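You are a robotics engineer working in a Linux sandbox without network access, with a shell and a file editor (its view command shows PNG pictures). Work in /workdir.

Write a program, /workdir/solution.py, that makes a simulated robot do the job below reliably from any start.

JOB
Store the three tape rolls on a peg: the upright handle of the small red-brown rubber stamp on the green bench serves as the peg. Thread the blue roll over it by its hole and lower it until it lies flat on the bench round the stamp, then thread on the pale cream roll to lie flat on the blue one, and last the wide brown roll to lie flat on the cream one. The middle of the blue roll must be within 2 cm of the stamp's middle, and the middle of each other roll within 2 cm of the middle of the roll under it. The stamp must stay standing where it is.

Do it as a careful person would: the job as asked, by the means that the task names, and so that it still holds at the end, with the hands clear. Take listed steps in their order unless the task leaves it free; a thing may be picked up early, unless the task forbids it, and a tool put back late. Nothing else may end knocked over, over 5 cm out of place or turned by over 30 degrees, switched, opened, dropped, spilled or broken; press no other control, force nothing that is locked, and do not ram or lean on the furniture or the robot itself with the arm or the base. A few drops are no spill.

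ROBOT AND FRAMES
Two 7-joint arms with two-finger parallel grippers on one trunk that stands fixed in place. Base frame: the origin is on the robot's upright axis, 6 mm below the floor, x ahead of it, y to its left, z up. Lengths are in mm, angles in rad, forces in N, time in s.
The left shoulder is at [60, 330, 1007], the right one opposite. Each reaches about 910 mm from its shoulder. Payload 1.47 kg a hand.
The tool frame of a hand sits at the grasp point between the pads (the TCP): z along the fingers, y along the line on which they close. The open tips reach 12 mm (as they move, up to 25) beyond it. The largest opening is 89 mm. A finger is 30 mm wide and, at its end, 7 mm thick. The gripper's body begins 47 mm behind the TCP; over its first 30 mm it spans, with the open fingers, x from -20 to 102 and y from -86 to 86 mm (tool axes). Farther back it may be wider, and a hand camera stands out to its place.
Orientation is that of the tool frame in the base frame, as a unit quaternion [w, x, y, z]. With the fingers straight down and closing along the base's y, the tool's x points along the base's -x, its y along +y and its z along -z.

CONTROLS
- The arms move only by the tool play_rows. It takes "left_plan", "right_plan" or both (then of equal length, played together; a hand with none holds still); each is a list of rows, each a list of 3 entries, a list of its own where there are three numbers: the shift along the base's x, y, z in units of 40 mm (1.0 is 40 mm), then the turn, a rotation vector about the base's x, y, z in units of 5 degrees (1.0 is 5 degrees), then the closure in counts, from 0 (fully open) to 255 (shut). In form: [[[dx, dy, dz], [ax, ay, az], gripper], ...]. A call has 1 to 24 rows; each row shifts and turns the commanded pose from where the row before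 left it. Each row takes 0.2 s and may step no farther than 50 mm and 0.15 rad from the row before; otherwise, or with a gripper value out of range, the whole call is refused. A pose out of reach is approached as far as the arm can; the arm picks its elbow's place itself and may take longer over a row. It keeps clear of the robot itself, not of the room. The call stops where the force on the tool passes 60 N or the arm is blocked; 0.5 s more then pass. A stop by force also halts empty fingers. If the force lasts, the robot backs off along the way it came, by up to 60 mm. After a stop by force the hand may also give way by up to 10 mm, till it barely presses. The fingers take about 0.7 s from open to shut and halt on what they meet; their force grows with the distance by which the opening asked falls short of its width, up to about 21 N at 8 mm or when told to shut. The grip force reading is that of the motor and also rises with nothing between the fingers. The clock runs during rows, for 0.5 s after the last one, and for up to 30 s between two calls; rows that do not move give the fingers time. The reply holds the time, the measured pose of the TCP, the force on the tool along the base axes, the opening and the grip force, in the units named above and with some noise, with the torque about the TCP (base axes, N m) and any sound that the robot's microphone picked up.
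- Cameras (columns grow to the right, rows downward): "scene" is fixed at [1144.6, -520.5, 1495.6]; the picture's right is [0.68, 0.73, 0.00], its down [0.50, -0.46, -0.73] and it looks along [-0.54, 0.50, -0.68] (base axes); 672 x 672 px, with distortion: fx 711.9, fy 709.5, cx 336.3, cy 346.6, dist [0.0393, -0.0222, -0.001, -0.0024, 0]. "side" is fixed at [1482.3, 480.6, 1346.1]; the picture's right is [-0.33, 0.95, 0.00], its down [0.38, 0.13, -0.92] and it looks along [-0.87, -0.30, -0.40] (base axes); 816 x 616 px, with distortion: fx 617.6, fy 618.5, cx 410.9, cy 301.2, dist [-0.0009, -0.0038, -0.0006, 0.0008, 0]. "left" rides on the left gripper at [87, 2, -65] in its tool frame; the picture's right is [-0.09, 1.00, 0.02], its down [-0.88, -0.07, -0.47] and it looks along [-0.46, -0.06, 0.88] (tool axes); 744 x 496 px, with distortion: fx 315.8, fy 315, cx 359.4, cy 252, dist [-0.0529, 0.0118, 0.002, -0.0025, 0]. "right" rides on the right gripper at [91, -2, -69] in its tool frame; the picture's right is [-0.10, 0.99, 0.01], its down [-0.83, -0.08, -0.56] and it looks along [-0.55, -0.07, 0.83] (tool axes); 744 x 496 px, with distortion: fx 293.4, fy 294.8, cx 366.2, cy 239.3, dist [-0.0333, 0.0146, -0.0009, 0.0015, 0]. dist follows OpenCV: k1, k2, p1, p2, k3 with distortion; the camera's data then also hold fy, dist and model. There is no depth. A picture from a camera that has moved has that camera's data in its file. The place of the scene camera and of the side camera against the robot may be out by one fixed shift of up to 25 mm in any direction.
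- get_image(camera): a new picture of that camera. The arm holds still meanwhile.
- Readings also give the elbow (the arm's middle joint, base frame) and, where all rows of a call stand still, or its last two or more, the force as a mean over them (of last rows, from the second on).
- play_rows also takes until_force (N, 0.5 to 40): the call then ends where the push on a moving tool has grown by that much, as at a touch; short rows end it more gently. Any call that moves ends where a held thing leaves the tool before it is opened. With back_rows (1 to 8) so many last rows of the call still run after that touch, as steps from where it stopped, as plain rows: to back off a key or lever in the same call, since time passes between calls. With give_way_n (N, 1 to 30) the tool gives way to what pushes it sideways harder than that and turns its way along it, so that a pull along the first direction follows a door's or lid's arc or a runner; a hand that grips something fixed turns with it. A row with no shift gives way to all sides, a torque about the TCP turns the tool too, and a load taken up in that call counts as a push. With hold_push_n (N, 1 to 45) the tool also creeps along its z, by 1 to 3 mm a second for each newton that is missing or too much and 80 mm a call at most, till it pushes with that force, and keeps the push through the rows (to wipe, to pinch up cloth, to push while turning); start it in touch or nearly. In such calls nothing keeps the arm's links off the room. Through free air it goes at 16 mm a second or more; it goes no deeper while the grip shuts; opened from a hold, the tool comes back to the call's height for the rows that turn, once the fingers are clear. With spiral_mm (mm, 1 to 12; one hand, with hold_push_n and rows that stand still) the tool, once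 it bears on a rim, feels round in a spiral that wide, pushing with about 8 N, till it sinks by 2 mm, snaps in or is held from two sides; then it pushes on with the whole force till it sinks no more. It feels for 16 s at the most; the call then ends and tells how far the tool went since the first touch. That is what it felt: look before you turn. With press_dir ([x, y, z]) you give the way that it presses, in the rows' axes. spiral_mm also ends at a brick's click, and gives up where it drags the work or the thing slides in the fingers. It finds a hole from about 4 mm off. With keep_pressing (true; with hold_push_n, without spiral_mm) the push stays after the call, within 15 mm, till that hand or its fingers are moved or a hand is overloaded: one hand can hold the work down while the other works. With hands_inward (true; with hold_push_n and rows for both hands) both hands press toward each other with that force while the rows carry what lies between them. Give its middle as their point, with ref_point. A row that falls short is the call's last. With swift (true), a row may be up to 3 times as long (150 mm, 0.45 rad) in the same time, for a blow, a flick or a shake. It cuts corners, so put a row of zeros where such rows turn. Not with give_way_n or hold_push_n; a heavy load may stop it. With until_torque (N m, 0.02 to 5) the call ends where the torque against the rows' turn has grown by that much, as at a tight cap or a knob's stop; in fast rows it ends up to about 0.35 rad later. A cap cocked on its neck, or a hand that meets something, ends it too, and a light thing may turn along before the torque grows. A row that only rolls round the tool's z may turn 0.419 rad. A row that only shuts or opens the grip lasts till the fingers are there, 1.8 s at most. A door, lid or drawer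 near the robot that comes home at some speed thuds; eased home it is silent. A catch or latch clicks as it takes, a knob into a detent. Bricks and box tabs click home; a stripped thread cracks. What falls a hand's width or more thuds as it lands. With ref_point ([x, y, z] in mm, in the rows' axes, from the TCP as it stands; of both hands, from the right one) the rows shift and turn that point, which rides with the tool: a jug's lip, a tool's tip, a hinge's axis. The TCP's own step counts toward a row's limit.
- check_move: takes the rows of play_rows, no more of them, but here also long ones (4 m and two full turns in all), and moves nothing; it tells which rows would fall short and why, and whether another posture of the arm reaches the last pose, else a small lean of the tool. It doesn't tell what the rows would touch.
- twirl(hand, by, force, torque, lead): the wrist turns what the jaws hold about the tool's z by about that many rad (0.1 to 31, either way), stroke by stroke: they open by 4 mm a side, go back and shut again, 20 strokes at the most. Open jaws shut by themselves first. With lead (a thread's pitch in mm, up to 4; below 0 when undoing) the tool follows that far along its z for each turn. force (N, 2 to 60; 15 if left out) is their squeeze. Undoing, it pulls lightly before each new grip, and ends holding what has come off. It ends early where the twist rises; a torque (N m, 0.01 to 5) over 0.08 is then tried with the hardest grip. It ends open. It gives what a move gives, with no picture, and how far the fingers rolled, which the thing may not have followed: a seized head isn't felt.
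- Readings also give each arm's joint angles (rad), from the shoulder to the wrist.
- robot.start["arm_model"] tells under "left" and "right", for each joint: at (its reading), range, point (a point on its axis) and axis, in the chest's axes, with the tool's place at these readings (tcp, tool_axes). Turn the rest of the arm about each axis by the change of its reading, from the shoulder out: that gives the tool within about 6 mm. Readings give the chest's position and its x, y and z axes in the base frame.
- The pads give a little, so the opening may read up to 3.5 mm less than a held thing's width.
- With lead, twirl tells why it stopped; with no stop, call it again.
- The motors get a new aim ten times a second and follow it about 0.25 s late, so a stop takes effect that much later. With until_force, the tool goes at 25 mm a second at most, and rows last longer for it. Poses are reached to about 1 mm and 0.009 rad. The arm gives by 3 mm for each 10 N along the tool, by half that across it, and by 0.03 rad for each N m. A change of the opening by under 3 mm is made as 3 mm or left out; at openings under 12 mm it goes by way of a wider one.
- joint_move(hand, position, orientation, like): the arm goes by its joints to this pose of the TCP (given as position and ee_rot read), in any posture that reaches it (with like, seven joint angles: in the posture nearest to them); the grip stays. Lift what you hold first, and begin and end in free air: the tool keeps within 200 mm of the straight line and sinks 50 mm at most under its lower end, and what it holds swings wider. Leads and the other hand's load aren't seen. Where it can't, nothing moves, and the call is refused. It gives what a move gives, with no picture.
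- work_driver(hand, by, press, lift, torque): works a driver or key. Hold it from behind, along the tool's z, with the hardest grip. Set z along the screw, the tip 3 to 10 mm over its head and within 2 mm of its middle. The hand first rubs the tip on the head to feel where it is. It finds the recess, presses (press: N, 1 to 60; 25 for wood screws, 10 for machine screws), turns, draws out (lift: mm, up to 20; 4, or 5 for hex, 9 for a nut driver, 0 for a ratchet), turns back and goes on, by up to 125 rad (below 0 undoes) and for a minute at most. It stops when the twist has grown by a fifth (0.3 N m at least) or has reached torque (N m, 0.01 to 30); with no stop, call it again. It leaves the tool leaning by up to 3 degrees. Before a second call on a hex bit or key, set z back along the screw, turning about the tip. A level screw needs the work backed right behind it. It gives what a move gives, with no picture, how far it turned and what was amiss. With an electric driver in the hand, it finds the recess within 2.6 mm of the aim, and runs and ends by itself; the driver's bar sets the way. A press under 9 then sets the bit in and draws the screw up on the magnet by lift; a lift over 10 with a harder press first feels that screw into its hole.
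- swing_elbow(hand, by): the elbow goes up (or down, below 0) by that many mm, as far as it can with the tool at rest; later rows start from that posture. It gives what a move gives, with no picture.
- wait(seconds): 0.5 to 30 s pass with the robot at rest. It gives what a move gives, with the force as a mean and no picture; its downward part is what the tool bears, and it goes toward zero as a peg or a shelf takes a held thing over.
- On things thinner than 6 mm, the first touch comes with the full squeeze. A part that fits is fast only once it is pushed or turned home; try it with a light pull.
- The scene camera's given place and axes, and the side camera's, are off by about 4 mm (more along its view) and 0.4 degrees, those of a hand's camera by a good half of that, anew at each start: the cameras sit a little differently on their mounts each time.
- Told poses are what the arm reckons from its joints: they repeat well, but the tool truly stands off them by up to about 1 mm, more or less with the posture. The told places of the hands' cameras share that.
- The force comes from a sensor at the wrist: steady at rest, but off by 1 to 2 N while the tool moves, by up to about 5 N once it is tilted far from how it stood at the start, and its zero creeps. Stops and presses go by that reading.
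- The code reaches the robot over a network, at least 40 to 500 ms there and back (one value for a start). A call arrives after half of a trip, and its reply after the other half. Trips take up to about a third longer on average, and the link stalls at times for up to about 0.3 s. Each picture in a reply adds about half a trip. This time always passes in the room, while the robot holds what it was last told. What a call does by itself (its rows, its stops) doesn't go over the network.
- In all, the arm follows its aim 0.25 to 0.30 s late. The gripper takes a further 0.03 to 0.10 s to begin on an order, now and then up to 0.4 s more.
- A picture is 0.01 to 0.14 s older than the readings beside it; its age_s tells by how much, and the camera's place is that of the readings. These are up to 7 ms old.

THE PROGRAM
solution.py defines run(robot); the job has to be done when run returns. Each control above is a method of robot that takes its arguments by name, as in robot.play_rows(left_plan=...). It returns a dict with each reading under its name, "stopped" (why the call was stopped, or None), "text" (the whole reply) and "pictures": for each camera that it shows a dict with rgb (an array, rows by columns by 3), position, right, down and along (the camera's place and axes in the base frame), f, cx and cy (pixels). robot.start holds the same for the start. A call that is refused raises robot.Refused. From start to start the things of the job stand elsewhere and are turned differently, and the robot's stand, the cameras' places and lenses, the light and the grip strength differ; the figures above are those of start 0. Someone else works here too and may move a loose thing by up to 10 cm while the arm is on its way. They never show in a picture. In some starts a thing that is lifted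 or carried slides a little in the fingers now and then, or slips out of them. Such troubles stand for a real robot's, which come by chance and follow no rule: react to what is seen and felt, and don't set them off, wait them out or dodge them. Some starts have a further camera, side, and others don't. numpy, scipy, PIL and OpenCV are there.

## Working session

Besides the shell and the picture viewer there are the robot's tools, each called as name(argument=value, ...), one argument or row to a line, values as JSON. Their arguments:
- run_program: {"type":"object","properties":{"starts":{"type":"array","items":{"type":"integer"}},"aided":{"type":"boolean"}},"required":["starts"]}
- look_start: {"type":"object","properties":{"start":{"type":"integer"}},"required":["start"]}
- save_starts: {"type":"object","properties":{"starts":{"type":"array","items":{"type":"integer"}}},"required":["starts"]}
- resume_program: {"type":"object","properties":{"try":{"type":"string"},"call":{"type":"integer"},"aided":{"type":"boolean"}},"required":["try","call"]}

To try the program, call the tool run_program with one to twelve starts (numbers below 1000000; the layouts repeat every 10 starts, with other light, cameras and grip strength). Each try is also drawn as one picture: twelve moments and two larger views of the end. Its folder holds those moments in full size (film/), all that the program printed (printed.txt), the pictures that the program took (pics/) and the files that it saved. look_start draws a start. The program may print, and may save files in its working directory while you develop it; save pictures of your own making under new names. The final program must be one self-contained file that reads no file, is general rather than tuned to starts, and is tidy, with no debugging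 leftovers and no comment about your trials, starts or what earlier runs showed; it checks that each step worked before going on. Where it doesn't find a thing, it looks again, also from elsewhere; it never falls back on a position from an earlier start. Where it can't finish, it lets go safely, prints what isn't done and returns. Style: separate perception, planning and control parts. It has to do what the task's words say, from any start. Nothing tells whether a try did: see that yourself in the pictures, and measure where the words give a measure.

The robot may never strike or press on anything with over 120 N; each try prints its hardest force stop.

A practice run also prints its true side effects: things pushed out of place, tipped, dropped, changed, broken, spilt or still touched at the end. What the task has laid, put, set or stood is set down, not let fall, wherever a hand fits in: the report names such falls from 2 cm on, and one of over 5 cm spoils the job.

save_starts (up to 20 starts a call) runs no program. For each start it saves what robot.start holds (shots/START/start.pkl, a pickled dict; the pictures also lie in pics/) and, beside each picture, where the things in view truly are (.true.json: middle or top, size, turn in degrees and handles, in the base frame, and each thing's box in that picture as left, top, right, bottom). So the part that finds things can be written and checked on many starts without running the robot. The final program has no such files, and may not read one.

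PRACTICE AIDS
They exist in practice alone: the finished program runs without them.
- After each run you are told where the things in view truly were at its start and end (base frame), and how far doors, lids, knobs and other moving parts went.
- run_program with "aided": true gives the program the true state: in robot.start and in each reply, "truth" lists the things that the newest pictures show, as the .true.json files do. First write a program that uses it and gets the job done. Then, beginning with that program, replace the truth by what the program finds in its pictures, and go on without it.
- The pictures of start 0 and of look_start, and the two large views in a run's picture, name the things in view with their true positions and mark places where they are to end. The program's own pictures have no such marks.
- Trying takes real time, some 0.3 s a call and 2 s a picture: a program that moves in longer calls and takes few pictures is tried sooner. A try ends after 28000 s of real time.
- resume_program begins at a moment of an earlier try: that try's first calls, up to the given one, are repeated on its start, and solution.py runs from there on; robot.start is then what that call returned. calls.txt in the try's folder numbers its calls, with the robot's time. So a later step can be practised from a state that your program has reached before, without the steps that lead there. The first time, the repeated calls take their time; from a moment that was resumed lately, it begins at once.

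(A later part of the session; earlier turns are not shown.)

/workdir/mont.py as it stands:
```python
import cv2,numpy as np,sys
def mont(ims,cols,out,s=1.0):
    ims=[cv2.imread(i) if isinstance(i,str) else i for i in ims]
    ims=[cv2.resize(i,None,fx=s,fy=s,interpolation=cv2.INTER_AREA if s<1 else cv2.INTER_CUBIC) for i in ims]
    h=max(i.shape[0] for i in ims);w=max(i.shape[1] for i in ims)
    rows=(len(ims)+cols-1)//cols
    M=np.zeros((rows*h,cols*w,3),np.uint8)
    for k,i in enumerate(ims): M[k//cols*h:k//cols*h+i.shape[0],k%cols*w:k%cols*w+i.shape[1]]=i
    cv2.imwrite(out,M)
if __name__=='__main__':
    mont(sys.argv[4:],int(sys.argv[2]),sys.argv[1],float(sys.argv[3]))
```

run_program(
  starts=[20130,31241,42352,53463,64574,75685,86796,97807,108918,119029,230136,341244],
)

```text
start 20130: the program ran to its end; ended at 250 s after 134 calls; force stops 0; side effects: none; picture: runs/025_start20130/film.png
truly, at the start (base frame, mm): masking tape middle [735.0, 94.0, 778.0], turned -80.0 degrees; bench back top [649.0, 161.0, 766.0], turned 90.0 degrees; clear tape roll middle [693.0, -238.0, 778.0], turned 129.0 degrees; brown tape roll middle [595.0, 308.0, 790.0], turned 74.0 degrees; rubber stamp middle [673.0, -38.0, 805.0], turned 90.0 degrees
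truly, at the end (base frame, mm): masking tape middle [672.0, -38.0, 778.0], turned -90.0 degrees; bench back top [649.0, 161.0, 766.0], turned 90.0 degrees; clear tape roll middle [671.0, -39.0, 803.0], turned 170.0 degrees; brown tape roll middle [673.0, -39.0, 839.0], turned 53.0 degrees; rubber stamp middle [673.0, -38.0, 805.0], turned 90.0 degrees
truly, parts that move: kitchen scale tare button slides from 0 (shut) to 2 (open) mm: -0 at the start, -0 to -0 on the way, -0 at the end
Done: the blue, cream and brown rolls lie stacked round the stamp.

start 31241: the program ran to its end; ended at 194 s after 134 calls; force stops 0; side effects: none; picture: runs/025_start31241/film.png
truly, at the start (base frame, mm): masking tape middle [585.0, 138.0, 780.0], turned 24.0 degrees; bench back top [645.0, 200.0, 768.0], turned 91.0 degrees; clear tape roll middle [718.0, -182.0, 780.0], turned 9.0 degrees; brown tape roll middle [631.0, 385.0, 792.0], turned -4.0 degrees; rubber stamp middle [707.0, 35.0, 807.0], turned 91.0 degrees
truly, at the end (base frame, mm): masking tape middle [707.0, 35.0, 780.0], turned 15.0 degrees; bench back top [645.0, 200.0, 768.0], turned 91.0 degrees; clear tape roll middle [706.0, 34.0, 805.0], turned 14.0 degrees; brown tape roll middle [707.0, 34.0, 841.0], turned -29.0 degrees; rubber stamp middle [707.0, 35.0, 807.0], turned 91.0 degrees
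truly, parts that move: kitchen scale tare button slides from 0 (shut) to 2 (open) mm: -0 at the start, -0 to -0 on the way, -0 at the end
Done: the blue, cream and brown rolls lie stacked round the stamp.

start 42352: the program ran to its end; ended at 227 s after 134 calls; force stops 0; side effects: none; picture: runs/025_start42352/film.png
truly, at the start (base frame, mm): masking tape middle [817.0, 20.0, 773.0], turned -89.0 degrees; bench back top [729.0, 110.0, 760.0], turned 89.0 degrees; clear tape roll middle [701.0, -273.0, 772.0], turned -20.0 degrees; brown tape roll middle [720.0, 207.0, 784.0], turned 92.0 degrees; rubber stamp middle [754.0, -98.0, 799.0], turned 89.0 degrees
truly, at the end (base frame, mm): masking tape middle [754.0, -98.0, 773.0], turned -110.0 degrees; bench back top [729.0, 110.0, 760.0], turned 89.0 degrees; clear tape roll middle [755.0, -97.0, 797.0], turned -9.0 degrees; brown tape roll middle [755.0, -99.0, 833.0], turned 77.0 degrees; rubber stamp middle [754.0, -98.0, 799.0], turned 89.0 degrees
truly, parts that move: kitchen scale tare button slides from 0 (shut) to 2 (open) mm: -0 at the start, -0 to -0 on the way, -0 at the end
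Done: the blue, cream and brown rolls lie stacked round the stamp.

start 53463: the program ran to its end; ended at 223 s after 134 calls; force stops 0; side effects: none; picture: runs/025_start53463/film.png
truly, at the start (base frame, mm): masking tape middle [613.0, 155.0, 773.0], turned -104.0 degrees; bench back top [677.0, 103.0, 761.0], turned 87.0 degrees; clear tape roll middle [595.0, -242.0, 773.0], turned 54.0 degrees; brown tape roll middle [616.0, 314.0, 785.0], turned -105.0 degrees; rubber stamp middle [680.0, -54.0, 800.0], turned 87.0 degrees; curved trim piece middle [517.0, 957.0, 770.0], turned 90.0 degrees; dusty plastic strip middle [747.0, 700.0, 778.0], turned 93.0 degrees; dusty plastic strip middle [738.0, 695.0, 763.0], turned 89.0 degrees; dusty plastic strip middle [742.0, 697.0, 768.0], turned 92.0 degrees; dusty plastic strip middle [753.0, 720.0, 782.0], turned 78.0 degrees; dusty plastic strip middle [750.0, 691.0, 773.0], turned 82.0 degrees; dusty plastic strip middle [741.0, 714.0, 763.0], turned 88.0 degrees; dusty plastic strip middle [743.0, 704.0, 763.0], turned 88.0 degrees; curved trim piece middle [559.0, 956.0, 770.0], turned -108.0 degrees; dusty plastic strip middle [751.0, 700.0, 773.0], turned 82.0 degrees; dusty plastic strip middle [746.0, 715.0, 768.0], turned 92.0 degrees
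truly, at the end (base frame, mm): masking tape middle [680.0, -54.0, 773.0], turned -121.0 degrees; bench back top [677.0, 103.0, 761.0], turned 87.0 degrees; clear tape roll middle [679.0, -54.0, 798.0], turned 65.0 degrees; brown tape roll middle [681.0, -55.0, 834.0], turned -123.0 degrees; rubber stamp middle [680.0, -54.0, 800.0], turned 87.0 degrees
truly, parts that move: kitchen scale tare button slides from 0 (shut) to 2 (open) mm: -0 at the start, -0 to -0 on the way, -0 at the end
Done: the blue, cream and brown rolls lie stacked round the stamp.

start 64574: the program ran to its end; ended at 334 s after 184 calls; force stops 0; side effects: none; picture: runs/025_start64574/film.png
truly, at the start (base frame, mm): masking tape middle [780.0, 87.0, 771.0], turned -179.0 degrees; bench back top [734.0, 152.0, 758.0], turned 87.0 degrees; clear tape roll middle [765.0, -314.0, 770.0], turned 42.0 degrees; brown tape roll middle [818.0, 266.0, 782.0], turned 81.0 degrees; rubber stamp middle [779.0, -30.0, 797.0], turned 87.0 degrees
truly, at the end (base frame, mm): masking tape middle [779.0, -31.0, 771.0], turned 169.0 degrees; bench back top [734.0, 152.0, 758.0], turned 87.0 degrees; clear tape roll middle [778.0, -30.0, 795.0], turned 93.0 degrees; brown tape roll middle [780.0, -31.0, 831.0], turned 63.0 degrees; rubber stamp middle [779.0, -30.0, 797.0], turned 87.0 degrees
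truly, parts that move: kitchen scale tare button slides from 0 (shut) to 2 (open) mm: -0 at the start, -0 to -0 on the way, -0 at the end
Setback: stopped in row 6 (left hand): the held thing left the tool; the commanded pose is now the measured one
Setback: stopped in row 6 (left hand): the held thing left the tool; the commanded pose is now the measured one
Done: the blue, cream and brown rolls lie stacked round the stamp.

start 75685: the program ran to its end; ended at 246 s after 159 calls; force stops 0; side effects: none; picture: runs/025_start75685/film.png
truly, at the start (base frame, mm): masking tape middle [744.0, 72.0, 769.0], turned -60.0 degrees; bench back top [654.0, 153.0, 757.0], turned 89.0 degrees; clear tape roll middle [653.0, -300.0, 769.0], turned 137.0 degrees; brown tape roll middle [576.0, 276.0, 781.0], turned 75.0 degrees; rubber stamp middle [604.0, -103.0, 796.0], turned 89.0 degrees
truly, at the end (base frame, mm): masking tape middle [602.0, -105.0, 769.0], turned -66.0 degrees; bench back top [654.0, 153.0, 757.0], turned 89.0 degrees; clear tape roll middle [604.0, -103.0, 794.0], turned 178.0 degrees; brown tape roll middle [604.0, -104.0, 830.0], turned 49.0 degrees; rubber stamp middle [604.0, -103.0, 796.0], turned 89.0 degrees
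truly, parts that move: kitchen scale tare button slides from 0 (shut) to 2 (open) mm: -0 at the start, -0 to -0 on the way, -0 at the end
Setback: stopped in row 6 (left hand): the held thing left the tool; the commanded pose is now the measured one
Done: the blue, cream and brown rolls lie stacked round the stamp.

start 86796: the program ran to its end; ended at 212 s after 134 calls; force stops 0; side effects: none; picture: runs/025_start86796/film.png
truly, at the start (base frame, mm): masking tape middle [639.0, 155.0, 773.0], turned -95.0 degrees; bench back top [675.0, 61.0, 761.0], turned 86.0 degrees; clear tape roll middle [587.0, -285.0, 773.0], turned 73.0 degrees; brown tape roll middle [804.0, 243.0, 785.0], turned 35.0 degrees; rubber stamp middle [749.0, -183.0, 800.0], turned 86.0 degrees
truly, at the end (base frame, mm): masking tape middle [748.0, -184.0, 773.0], turned -96.0 degrees; bench back top [675.0, 61.0, 761.0], turned 86.0 degrees; clear tape roll middle [748.0, -183.0, 798.0], turned 74.0 degrees; brown tape roll middle [749.0, -184.0, 834.0], turned 34.0 degrees; rubber stamp middle [749.0, -183.0, 800.0], turned 86.0 degrees; kitchen scale middle [846.0, -416.0, 770.0], turned 48.0 degrees
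truly, parts that move: kitchen scale tare button slides from 0 (shut) to 2 (open) mm: -0 at the start, -0 to -0 on the way, -0 at the end
Done: the blue, cream and brown rolls lie stacked round the stamp.

start 97807: the program ran to its end; ended at 269 s after 184 calls; force stops 0; side effects: none; picture: runs/025_start97807/film.png
truly, at the start (base frame, mm): masking tape middle [713.0, 40.0, 766.0], turned 26.0 degrees; bench back top [731.0, 71.0, 753.0], turned 83.0 degrees; clear tape roll middle [610.0, -327.0, 765.0], turned 61.0 degrees; brown tape roll middle [743.0, 179.0, 777.0], turned 172.0 degrees; rubber stamp middle [744.0, -121.0, 792.0], turned 83.0 degrees
truly, at the end (base frame, mm): masking tape middle [744.0, -120.0, 766.0], turned 21.0 degrees; bench back top [731.0, 71.0, 753.0], turned 83.0 degrees; clear tape roll middle [743.0, -118.0, 790.0], turned 72.0 degrees; brown tape roll middle [744.0, -119.0, 826.0], turned 152.0 degrees; rubber stamp middle [744.0, -121.0, 792.0], turned 83.0 degrees
truly, parts that move: kitchen scale tare button slides from 0 (shut) to 2 (open) mm: -0 at the start, -0 to -0 on the way, -0 at the end
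Setback: stopped in row 6 (left hand): the held thing left the tool; the commanded pose is now the measured one
Setback: stopped in row 7 (left hand): the held thing left the tool; the commanded pose is now the measured one
Done: the blue, cream and brown rolls lie stacked round the stamp.

start 108918: the program ran to its end; ended at 236 s after 134 calls; force stops 0; side effects: none; picture: runs/025_start108918/film.png
truly, at the start (base frame, mm): masking tape middle [610.0, 70.0, 780.0], turned 142.0 degrees; bench back top [680.0, 102.0, 768.0], turned 87.0 degrees; clear tape roll middle [638.0, -312.0, 780.0], turned 28.0 degrees; brown tape roll middle [700.0, 260.0, 792.0], turned -178.0 degrees; rubber stamp middle [634.0, -95.0, 807.0], turned 87.0 degrees
truly, at the end (base frame, mm): masking tape middle [634.0, -95.0, 780.0], turned 139.0 degrees; bench back top [680.0, 102.0, 768.0], turned 87.0 degrees; clear tape roll middle [634.0, -95.0, 805.0], turned 59.0 degrees; brown tape roll middle [634.0, -96.0, 841.0], turned 163.0 degrees; rubber stamp middle [634.0, -95.0, 807.0], turned 87.0 degrees
truly, parts that move: kitchen scale tare button slides from 0 (shut) to 2 (open) mm: -0 at the start, -0 to -0 on the way, -0 at the end
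Done: the blue, cream and brown rolls lie stacked round the stamp.

start 119029: the program ran to its end; ended at 269 s after 159 calls; force stops 0; side effects: none; picture: runs/025_start119029/film.png
truly, at the start (base frame, mm): masking tape middle [800.0, 101.0, 780.0], turned -82.0 degrees; bench back top [743.0, 86.0, 767.0], turned 86.0 degrees; clear tape roll middle [729.0, -320.0, 779.0], turned -157.0 degrees; brown tape roll middle [704.0, 280.0, 791.0], turned 25.0 degrees; rubber stamp middle [675.0, -119.0, 806.0], turned 86.0 degrees
truly, at the end (base frame, mm): masking tape middle [675.0, -120.0, 780.0], turned -97.0 degrees; bench back top [743.0, 86.0, 767.0], turned 86.0 degrees; clear tape roll middle [676.0, -119.0, 804.0], turned -137.0 degrees; brown tape roll middle [676.0, -120.0, 840.0], turned -5.0 degrees; rubber stamp middle [675.0, -119.0, 806.0], turned 86.0 degrees
truly, parts that move: kitchen scale tare button slides from 0 (shut) to 2 (open) mm: -0 at the start, -0 to -0 on the way, -0 at the end
Setback: stopped in row 5 (left hand): the held thing left the tool; the commanded pose is now the measured one
Done: the blue, cream and brown rolls lie stacked round the stamp.

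start 230136: the program ran to its end; ended at 241 s after 159 calls; force stops 0; side effects: none; picture: runs/025_start230136/film.png
truly, at the start (base frame, mm): masking tape middle [639.0, 155.0, 773.0], turned -95.0 degrees; bench back top [675.0, 61.0, 761.0], turned 86.0 degrees; clear tape roll middle [587.0, -285.0, 773.0], turned 73.0 degrees; brown tape roll middle [804.0, 243.0, 785.0], turned 35.0 degrees; rubber stamp middle [749.0, -183.0, 800.0], turned 86.0 degrees
truly, at the end (base frame, mm): masking tape middle [747.0, -184.0, 773.0], turned -96.0 degrees; bench back top [675.0, 61.0, 761.0], turned 86.0 degrees; clear tape roll middle [750.0, -182.0, 798.0], turned 73.0 degrees; brown tape roll middle [748.0, -183.0, 834.0], turned 35.0 degrees; rubber stamp middle [749.0, -183.0, 800.0], turned 86.0 degrees; kitchen scale middle [846.0, -416.0, 770.0], turned 48.0 degrees
truly, parts that move: kitchen scale tare button slides from 0 (shut) to 2 (open) mm: -0 at the start, -0 to -0 on the way, -0 at the end
Setback: stopped in row 5 (left hand): the held thing left the tool; the commanded pose is now the measured one
Done: the blue, cream and brown rolls lie stacked round the stamp.

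start 341244: the program ran to its end; ended at 206 s after 134 calls; force stops 0; side effects: none; picture: runs/025_start341244/film.png
truly, at the start (base frame, mm): masking tape middle [780.0, 87.0, 771.0], turned -179.0 degrees; bench back top [734.0, 151.0, 758.0], turned 87.0 degrees; clear tape roll middle [765.0, -314.0, 770.0], turned 42.0 degrees; brown tape roll middle [818.0, 266.0, 782.0], turned 81.0 degrees; rubber stamp middle [779.0, -30.0, 797.0], turned 87.0 degrees
truly, at the end (base frame, mm): masking tape middle [778.0, -31.0, 771.0], turned 166.0 degrees; bench back top [734.0, 151.0, 758.0], turned 87.0 degrees; clear tape roll middle [780.0, -31.0, 795.0], turned 94.0 degrees; brown tape roll middle [779.0, -31.0, 831.0], turned 55.0 degrees; rubber stamp middle [779.0, -30.0, 797.0], turned 87.0 degrees
truly, parts that move: kitchen scale tare button slides from 0 (shut) to 2 (open) mm: -0 at the start, -0 to -0 on the way, -0 at the end
Done: the blue, cream and brown rolls lie stacked round the stamp.
```

```bash
cd /workdir && ls runs/025_start20130 runs/025_start20130/film | head -30 | tr '\n' ' '; cat > ends.py <<'E'
import sys,glob,cv2
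from mont import mont
ims=[]
for d in sorted(glob.glob(sys.argv[1])):
    im=cv2.imread(d+'/film.png')[600:,120:520].copy()
    cv2.putText(im,d.split('start')[1],(5,20),0,.7,(255,255,255),2);ims.append(im)
mont(ims,4,'v/ends.png',.85)
E
python3 ends.py 'runs/025_*'
```

```text
runs/025_start20130: calls.txt film film.png pics printed.txt solution.py  runs/025_start20130/film: 00_0s.png 01_17s.png 02_39s.png 03_56s.png 04_73s.png 05_90s.png 06_110s.png 07_128s.png 08_155s.png 09_183s.png 10_220s.png 11_250s.png 
```

View /workdir/v/ends.png

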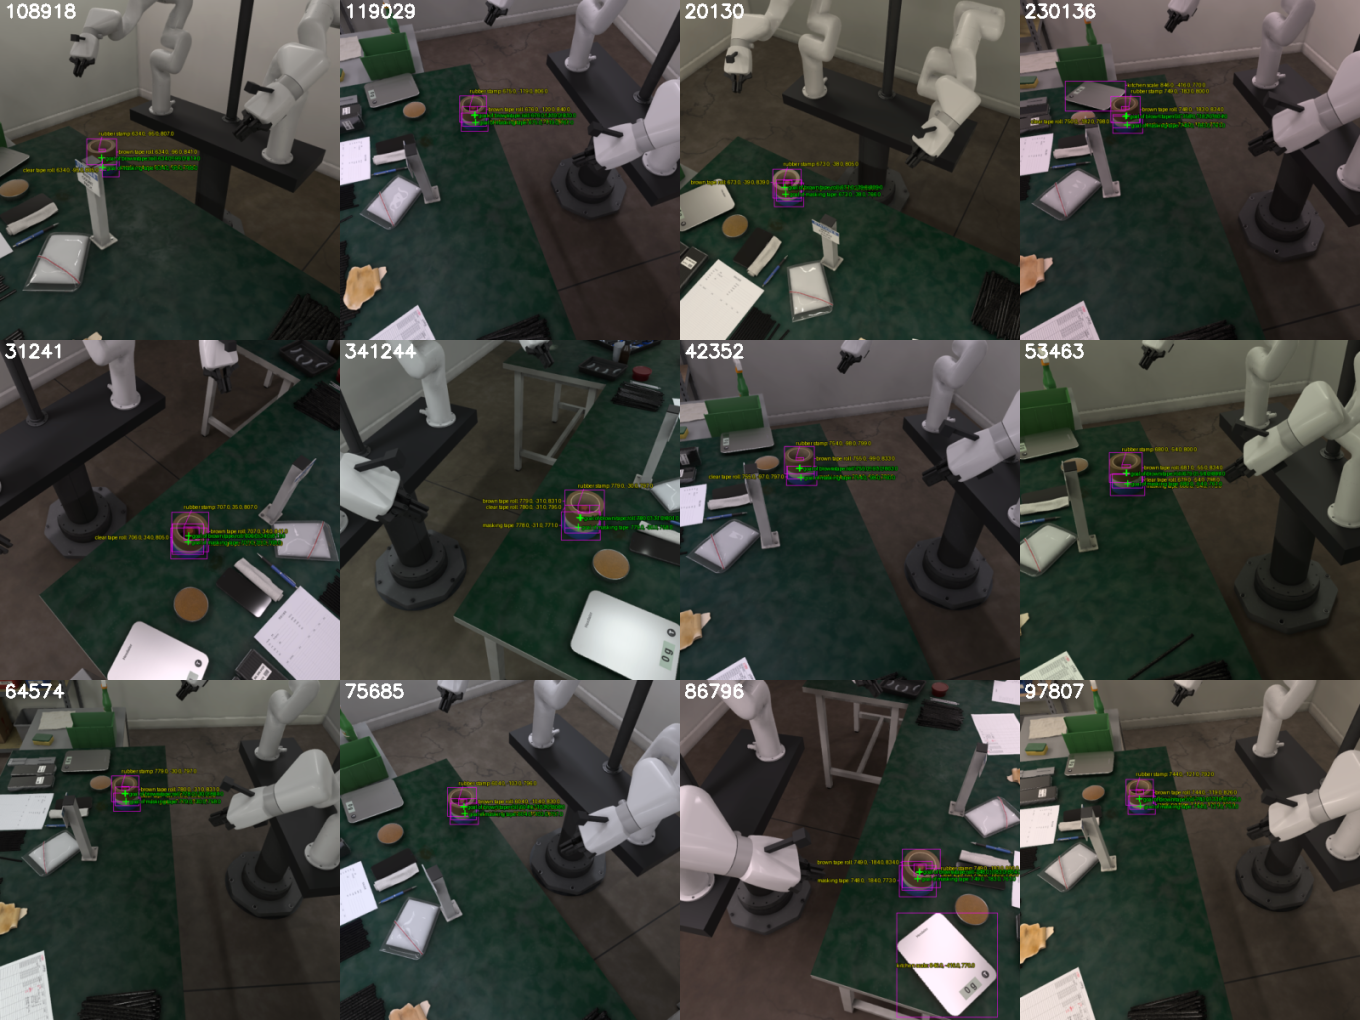

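run_program(
  starts=[400010,411121,422232,433343,444454,455565,466676,477787,488898,499909,510012,521127],
)

```text
start 400010: the program ran to its end; ended at 230 s after 161 calls; force stops 0; side effects: none; picture: runs/026_start400010/film.png
truly, at the start (base frame, mm): masking tape middle [735.0, 94.0, 778.0], turned -80.0 degrees; bench back top [649.0, 161.0, 766.0], turned 90.0 degrees; clear tape roll middle [693.0, -238.0, 778.0], turned 129.0 degrees; brown tape roll middle [595.0, 308.0, 790.0], turned 74.0 degrees; rubber stamp middle [673.0, -38.0, 805.0], turned 90.0 degrees
truly, at the end (base frame, mm): masking tape middle [673.0, -38.0, 778.0], turned -90.0 degrees; bench back top [649.0, 161.0, 766.0], turned 90.0 degrees; clear tape roll middle [673.0, -38.0, 803.0], turned 172.0 degrees; brown tape roll middle [673.0, -39.0, 839.0], turned 54.0 degrees; rubber stamp middle [673.0, -38.0, 805.0], turned 90.0 degrees
truly, parts that move: kitchen scale tare button slides from 0 (shut) to 2 (open) mm: -0 at the start, -0 to -0 on the way, -0 at the end
Setback: stopped in row 5 (right hand): the held thing left the tool; the commanded pose is now the measured one
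Done: the blue, cream and brown rolls lie stacked round the stamp.

start 411121: the program ran to its end; ended at 230 s after 152 calls; force stops 0; side effects: none; picture: runs/026_start411121/film.png
truly, at the start (base frame, mm): masking tape middle [585.0, 138.0, 780.0], turned 24.0 degrees; bench back top [645.0, 200.0, 768.0], turned 91.0 degrees; clear tape roll middle [718.0, -182.0, 780.0], turned 9.0 degrees; brown tape roll middle [631.0, 385.0, 792.0], turned -4.0 degrees; rubber stamp middle [707.0, 35.0, 807.0], turned 91.0 degrees
truly, at the end (base frame, mm): masking tape middle [707.0, 36.0, 780.0], turned 12.0 degrees; bench back top [645.0, 200.0, 768.0], turned 91.0 degrees; clear tape roll middle [707.0, 35.0, 805.0], turned 11.0 degrees; brown tape roll middle [708.0, 35.0, 841.0], turned -20.0 degrees; rubber stamp middle [707.0, 35.0, 807.0], turned 91.0 degrees
truly, parts that move: kitchen scale tare button slides from 0 (shut) to 2 (open) mm: -0 at the start, -0 to -0 on the way, -0 at the end
Setback: stopped in row 5 (left hand): the held thing left the tool; the commanded pose is now the measured one
Done: the blue, cream and brown rolls lie stacked round the stamp.

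start 422232: the program ran to its end; ended at 292 s after 185 calls; force stops 0; side effects: none; picture: runs/026_start422232/film.png
truly, at the start (base frame, mm): masking tape middle [817.0, 20.0, 773.0], turned -89.0 degrees; bench back top [729.0, 110.0, 760.0], turned 89.0 degrees; clear tape roll middle [701.0, -273.0, 772.0], turned -20.0 degrees; brown tape roll middle [720.0, 207.0, 784.0], turned 92.0 degrees; rubber stamp middle [754.0, -98.0, 799.0], turned 89.0 degrees
truly, at the end (base frame, mm): masking tape middle [753.0, -98.0, 773.0], turned -111.0 degrees; bench back top [729.0, 110.0, 760.0], turned 89.0 degrees; clear tape roll middle [755.0, -97.0, 797.0], turned -7.0 degrees; brown tape roll middle [755.0, -99.0, 833.0], turned 85.0 degrees; rubber stamp middle [754.0, -98.0, 799.0], turned 89.0 degrees
truly, parts that move: kitchen scale tare button slides from 0 (shut) to 2 (open) mm: -0 at the start, -0 to -0 on the way, -0 at the end
Setback: stopped in row 5 (left hand): the held thing left the tool; the commanded pose is now the measured one
Setback: stopped in row 8 (left hand): the held thing left the tool; the commanded pose is now the measured one
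Done: the blue, cream and brown rolls lie stacked round the stamp.

start 433343: the program ran to its end; ended at 263 s after 134 calls; force stops 0; side effects: none; picture: runs/026_start433343/film.png
truly, at the start (base frame, mm): masking tape middle [613.0, 154.0, 773.0], turned -104.0 degrees; bench back top [677.0, 103.0, 761.0], turned 87.0 degrees; clear tape roll middle [595.0, -242.0, 773.0], turned 54.0 degrees; brown tape roll middle [616.0, 314.0, 785.0], turned -105.0 degrees; rubber stamp middle [680.0, -54.0, 800.0], turned 87.0 degrees
truly, at the end (base frame, mm): masking tape middle [680.0, -53.0, 773.0], turned -120.0 degrees; bench back top [677.0, 103.0, 761.0], turned 87.0 degrees; clear tape roll middle [681.0, -53.0, 798.0], turned 64.0 degrees; brown tape roll middle [680.0, -54.0, 834.0], turned -128.0 degrees; rubber stamp middle [680.0, -54.0, 800.0], turned 87.0 degrees
truly, parts that move: kitchen scale tare button slides from 0 (shut) to 2 (open) mm: -0 at the start, -0 to -0 on the way, -0 at the end
Done: the blue, cream and brown rolls lie stacked round the stamp.

start 444454: the program ran to its end; ended at 196 s after 134 calls; force stops 0; side effects: none; picture: runs/026_start444454/film.png
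truly, at the start (base frame, mm): masking tape middle [780.0, 87.0, 771.0], turned -179.0 degrees; bench back top [734.0, 151.0, 758.0], turned 87.0 degrees; clear tape roll middle [765.0, -314.0, 770.0], turned 42.0 degrees; brown tape roll middle [818.0, 266.0, 782.0], turned 81.0 degrees; rubber stamp middle [779.0, -30.0, 797.0], turned 87.0 degrees
truly, at the end (base frame, mm): masking tape middle [779.0, -30.0, 771.0], turned 175.0 degrees; bench back top [734.0, 151.0, 758.0], turned 87.0 degrees; clear tape roll middle [779.0, -29.0, 795.0], turned 89.0 degrees; brown tape roll middle [779.0, -30.0, 831.0], turned 63.0 degrees; rubber stamp middle [779.0, -30.0, 797.0], turned 87.0 degrees
truly, parts that move: kitchen scale tare button slides from 0 (shut) to 2 (open) mm: -0 at the start, -0 to -0 on the way, -0 at the end
Done: the blue, cream and brown rolls lie stacked round the stamp.

start 455565: the program ran to its end; ended at 237 s after 134 calls; force stops 0; side effects: none; picture: runs/026_start455565/film.png
truly, at the start (base frame, mm): masking tape middle [744.0, 72.0, 769.0], turned -60.0 degrees; bench back top [654.0, 153.0, 757.0], turned 89.0 degrees; clear tape roll middle [653.0, -300.0, 769.0], turned 137.0 degrees; brown tape roll middle [576.0, 276.0, 781.0], turned 75.0 degrees; rubber stamp middle [604.0, -103.0, 796.0], turned 89.0 degrees
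truly, at the end (base frame, mm): masking tape middle [603.0, -103.0, 769.0], turned -72.0 degrees; bench back top [654.0, 153.0, 757.0], turned 89.0 degrees; clear tape roll middle [604.0, -102.0, 794.0], turned -178.0 degrees; brown tape roll middle [605.0, -104.0, 830.0], turned 47.0 degrees; rubber stamp middle [604.0, -103.0, 796.0], turned 89.0 degrees
truly, parts that move: kitchen scale tare button slides from 0 (shut) to 2 (open) mm: -0 at the start, -0 to -0 on the way, -0 at the end
Done: the blue, cream and brown rolls lie stacked round the stamp.

start 466676: the program ran to its end; ended at 202 s after 127 calls; force stops 0; side effects: none; picture: runs/026_start466676/film.png
truly, at the start (base frame, mm): masking tape middle [639.0, 155.0, 773.0], turned -95.0 degrees; bench back top [675.0, 61.0, 761.0], turned 86.0 degrees; clear tape roll middle [587.0, -285.0, 773.0], turned 73.0 degrees; brown tape roll middle [804.0, 243.0, 785.0], turned 35.0 degrees; rubber stamp middle [749.0, -183.0, 800.0], turned 86.0 degrees
truly, at the end (base frame, mm): masking tape middle [748.0, -183.0, 773.0], turned -99.0 degrees; bench back top [675.0, 61.0, 761.0], turned 86.0 degrees; clear tape roll middle [748.0, -183.0, 798.0], turned 104.0 degrees; brown tape roll middle [750.0, -184.0, 834.0], turned 34.0 degrees; rubber stamp middle [749.0, -183.0, 800.0], turned 86.0 degrees; kitchen scale middle [846.0, -416.0, 770.0], turned 48.0 degrees
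truly, parts that move: kitchen scale tare button slides from 0 (shut) to 2 (open) mm: -0 at the start, -0 to -0 on the way, -0 at the end
Done: the blue, cream and brown rolls lie stacked round the stamp.

start 477787: the program ran to its end; ended at 206 s after 134 calls; force stops 0; side effects: none; picture: runs/026_start477787/film.png
truly, at the start (base frame, mm): masking tape middle [713.0, 40.0, 766.0], turned 26.0 degrees; bench back top [731.0, 71.0, 753.0], turned 83.0 degrees; clear tape roll middle [610.0, -327.0, 765.0], turned 61.0 degrees; brown tape roll middle [743.0, 179.0, 777.0], turned 172.0 degrees; rubber stamp middle [744.0, -121.0, 792.0], turned 83.0 degrees
truly, at the end (base frame, mm): masking tape middle [744.0, -121.0, 766.0], turned 23.0 degrees; bench back top [731.0, 71.0, 753.0], turned 83.0 degrees; clear tape roll middle [745.0, -120.0, 790.0], turned 75.0 degrees; brown tape roll middle [743.0, -122.0, 826.0], turned 163.0 degrees; rubber stamp middle [744.0, -121.0, 792.0], turned 83.0 degrees
truly, parts that move: kitchen scale tare button slides from 0 (shut) to 2 (open) mm: -0 at the start, -0 to -0 on the way, -0 at the end
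Done: the blue, cream and brown rolls lie stacked round the stamp.

start 488898: the program ran to its end; ended at 263 s after 185 calls; force stops 0; side effects: none; picture: runs/026_start488898/film.png
truly, at the start (base frame, mm): masking tape middle [610.0, 70.0, 780.0], turned 142.0 degrees; bench back top [680.0, 102.0, 768.0], turned 87.0 degrees; clear tape roll middle [638.0, -312.0, 780.0], turned 28.0 degrees; brown tape roll middle [700.0, 260.0, 792.0], turned -178.0 degrees; rubber stamp middle [634.0, -95.0, 807.0], turned 87.0 degrees
truly, at the end (base frame, mm): masking tape middle [634.0, -95.0, 780.0], turned 127.0 degrees; bench back top [680.0, 102.0, 768.0], turned 87.0 degrees; clear tape roll middle [635.0, -95.0, 805.0], turned 56.0 degrees; brown tape roll middle [634.0, -96.0, 841.0], turned 167.0 degrees; rubber stamp middle [634.0, -95.0, 807.0], turned 87.0 degrees
truly, parts that move: kitchen scale tare button slides from 0 (shut) to 2 (open) mm: -0 at the start, -0 to -0 on the way, -0 at the end
Setback: stopped in row 4 (right hand): the held thing left the tool; the commanded pose is now the measured one
Setback: stopped in row 6 (left hand): the held thing left the tool; the commanded pose is now the measured one
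Done: the blue, cream and brown rolls lie stacked round the stamp.

start 499909: the program ran to its end; ended at 279 s after 183 calls; force stops 0; side effects: none; picture: runs/026_start499909/film.png
truly, at the start (base frame, mm): masking tape middle [800.0, 101.0, 780.0], turned -82.0 degrees; bench back top [743.0, 86.0, 767.0], turned 86.0 degrees; clear tape roll middle [729.0, -320.0, 779.0], turned -157.0 degrees; brown tape roll middle [704.0, 280.0, 791.0], turned 25.0 degrees; rubber stamp middle [675.0, -119.0, 806.0], turned 86.0 degrees
truly, at the end (base frame, mm): masking tape middle [674.0, -119.0, 780.0], turned -98.0 degrees; bench back top [743.0, 86.0, 767.0], turned 86.0 degrees; clear tape roll middle [675.0, -119.0, 804.0], turned -141.0 degrees; brown tape roll middle [674.0, -120.0, 840.0], turned -13.0 degrees; rubber stamp middle [675.0, -119.0, 806.0], turned 86.0 degrees
truly, parts that move: kitchen scale tare button slides from 0 (shut) to 2 (open) mm: -0 at the start, -0 to -0 on the way, -0 at the end
Setback: stopped in row 5 (right hand): the held thing left the tool; the commanded pose is now the measured one
Setback: stopped in row 5 (left hand): the held thing left the tool; the commanded pose is now the measured one
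Done: the blue, cream and brown rolls lie stacked round the stamp.

start 510012: the program ran to its end; ended at 235 s after 134 calls; force stops 0; side effects: none; picture: runs/026_start510012/film.png
truly, at the start (base frame, mm): masking tape middle [817.0, 20.0, 773.0], turned -89.0 degrees; bench back top [729.0, 110.0, 760.0], turned 89.0 degrees; clear tape roll middle [701.0, -273.0, 772.0], turned -20.0 degrees; brown tape roll middle [720.0, 207.0, 784.0], turned 92.0 degrees; rubber stamp middle [754.0, -98.0, 799.0], turned 89.0 degrees
truly, at the end (base frame, mm): masking tape middle [754.0, -99.0, 773.0], turned -111.0 degrees; bench back top [729.0, 110.0, 760.0], turned 89.0 degrees; clear tape roll middle [754.0, -97.0, 797.0], turned -11.0 degrees; brown tape roll middle [754.0, -98.0, 833.0], turned 79.0 degrees; rubber stamp middle [754.0, -98.0, 799.0], turned 89.0 degrees
truly, parts that move: kitchen scale tare button slides from 0 (shut) to 2 (open) mm: -0 at the start, -0 to -0 on the way, -0 at the end
Done: the blue, cream and brown rolls lie stacked round the stamp.

start 521127: the program ran to its end; ended at 196 s after 134 calls; force stops 0; side effects: none; picture: runs/026_start521127/film.png
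truly, at the start (base frame, mm): masking tape middle [713.0, 40.0, 766.0], turned 26.0 degrees; bench back top [731.0, 71.0, 753.0], turned 83.0 degrees; clear tape roll middle [610.0, -327.0, 765.0], turned 61.0 degrees; brown tape roll middle [743.0, 178.0, 777.0], turned 172.0 degrees; rubber stamp middle [744.0, -121.0, 792.0], turned 83.0 degrees
truly, at the end (base frame, mm): masking tape middle [744.0, -120.0, 766.0], turned 19.0 degrees; bench back top [731.0, 71.0, 753.0], turned 83.0 degrees; clear tape roll middle [744.0, -120.0, 790.0], turned 70.0 degrees; brown tape roll middle [744.0, -121.0, 826.0], turned 155.0 degrees; rubber stamp middle [744.0, -121.0, 792.0], turned 83.0 degrees
truly, parts that move: kitchen scale tare button slides from 0 (shut) to 2 (open) mm: -0 at the start, -0 to -0 on the way, -0 at the end
Done: the blue, cream and brown rolls lie stacked round the stamp.
```

```bash
cd /workdir && python3 ends.py 'runs/026_*'; md5sum solution.py runs/02[56]_*/solution.py | cut -c1-32 | sort | uniq -c; echo "slips: $(cat runs/02[56]_*/printed.txt | grep -c 'left the tool') in $(grep -l 'left the tool' runs/02[56]_*/printed.txt | wc -l) tries"; echo "other setbacks: $(cat runs/02[56]_*/printed.txt | grep Setback | grep -vc 'left the tool')"
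```

```text
     25 50186d249d2abf33e6195c8c21608273
slips: 15 in 10 tries
other setbacks: 0
```

View /workdir/v/ends.png

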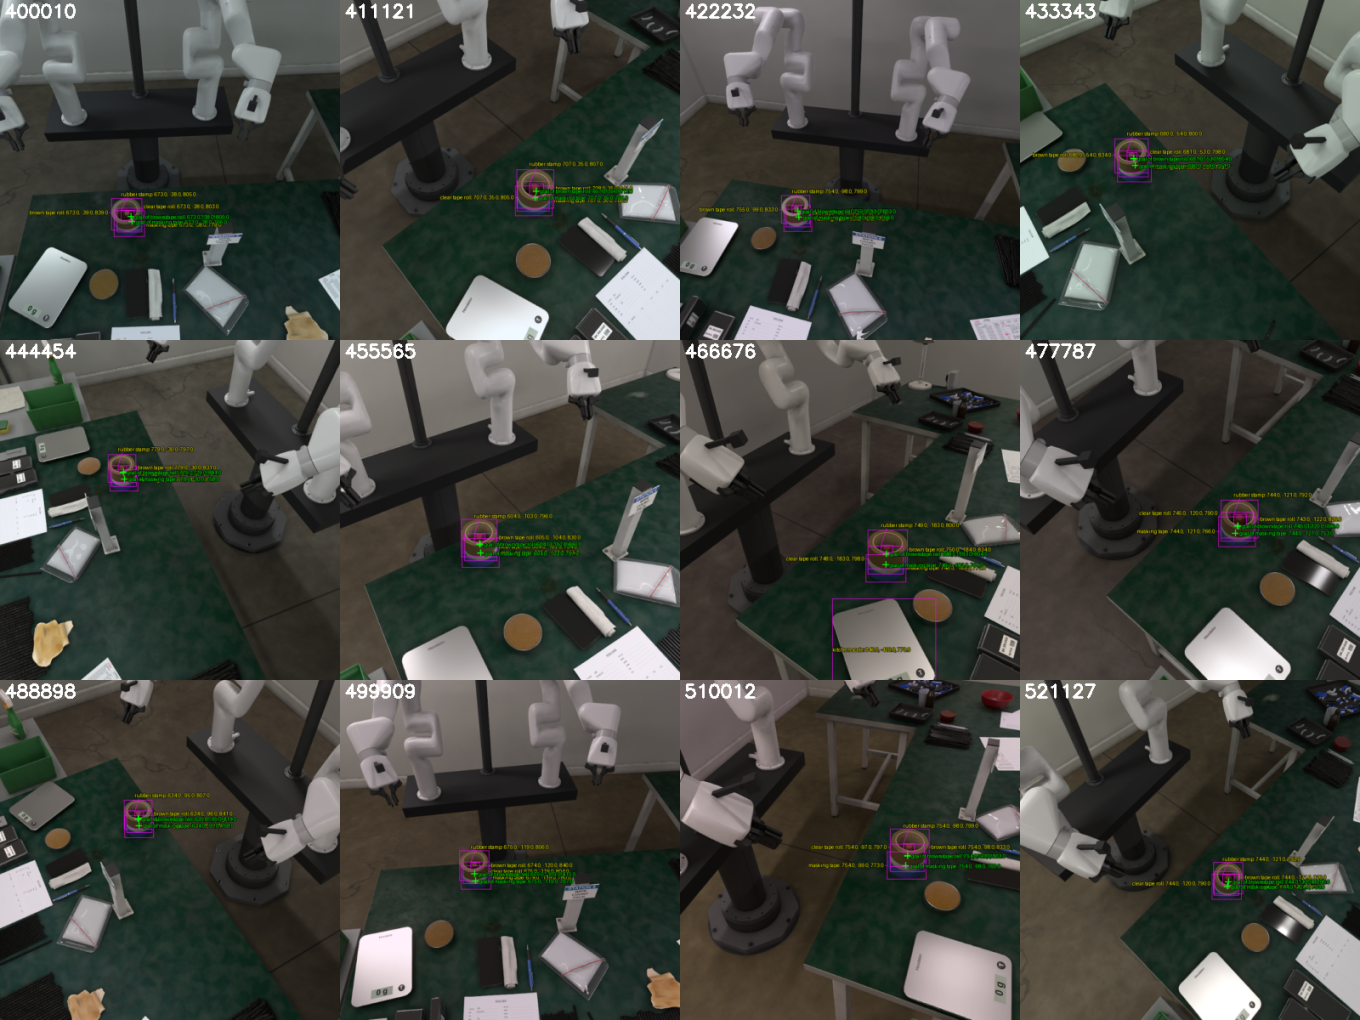

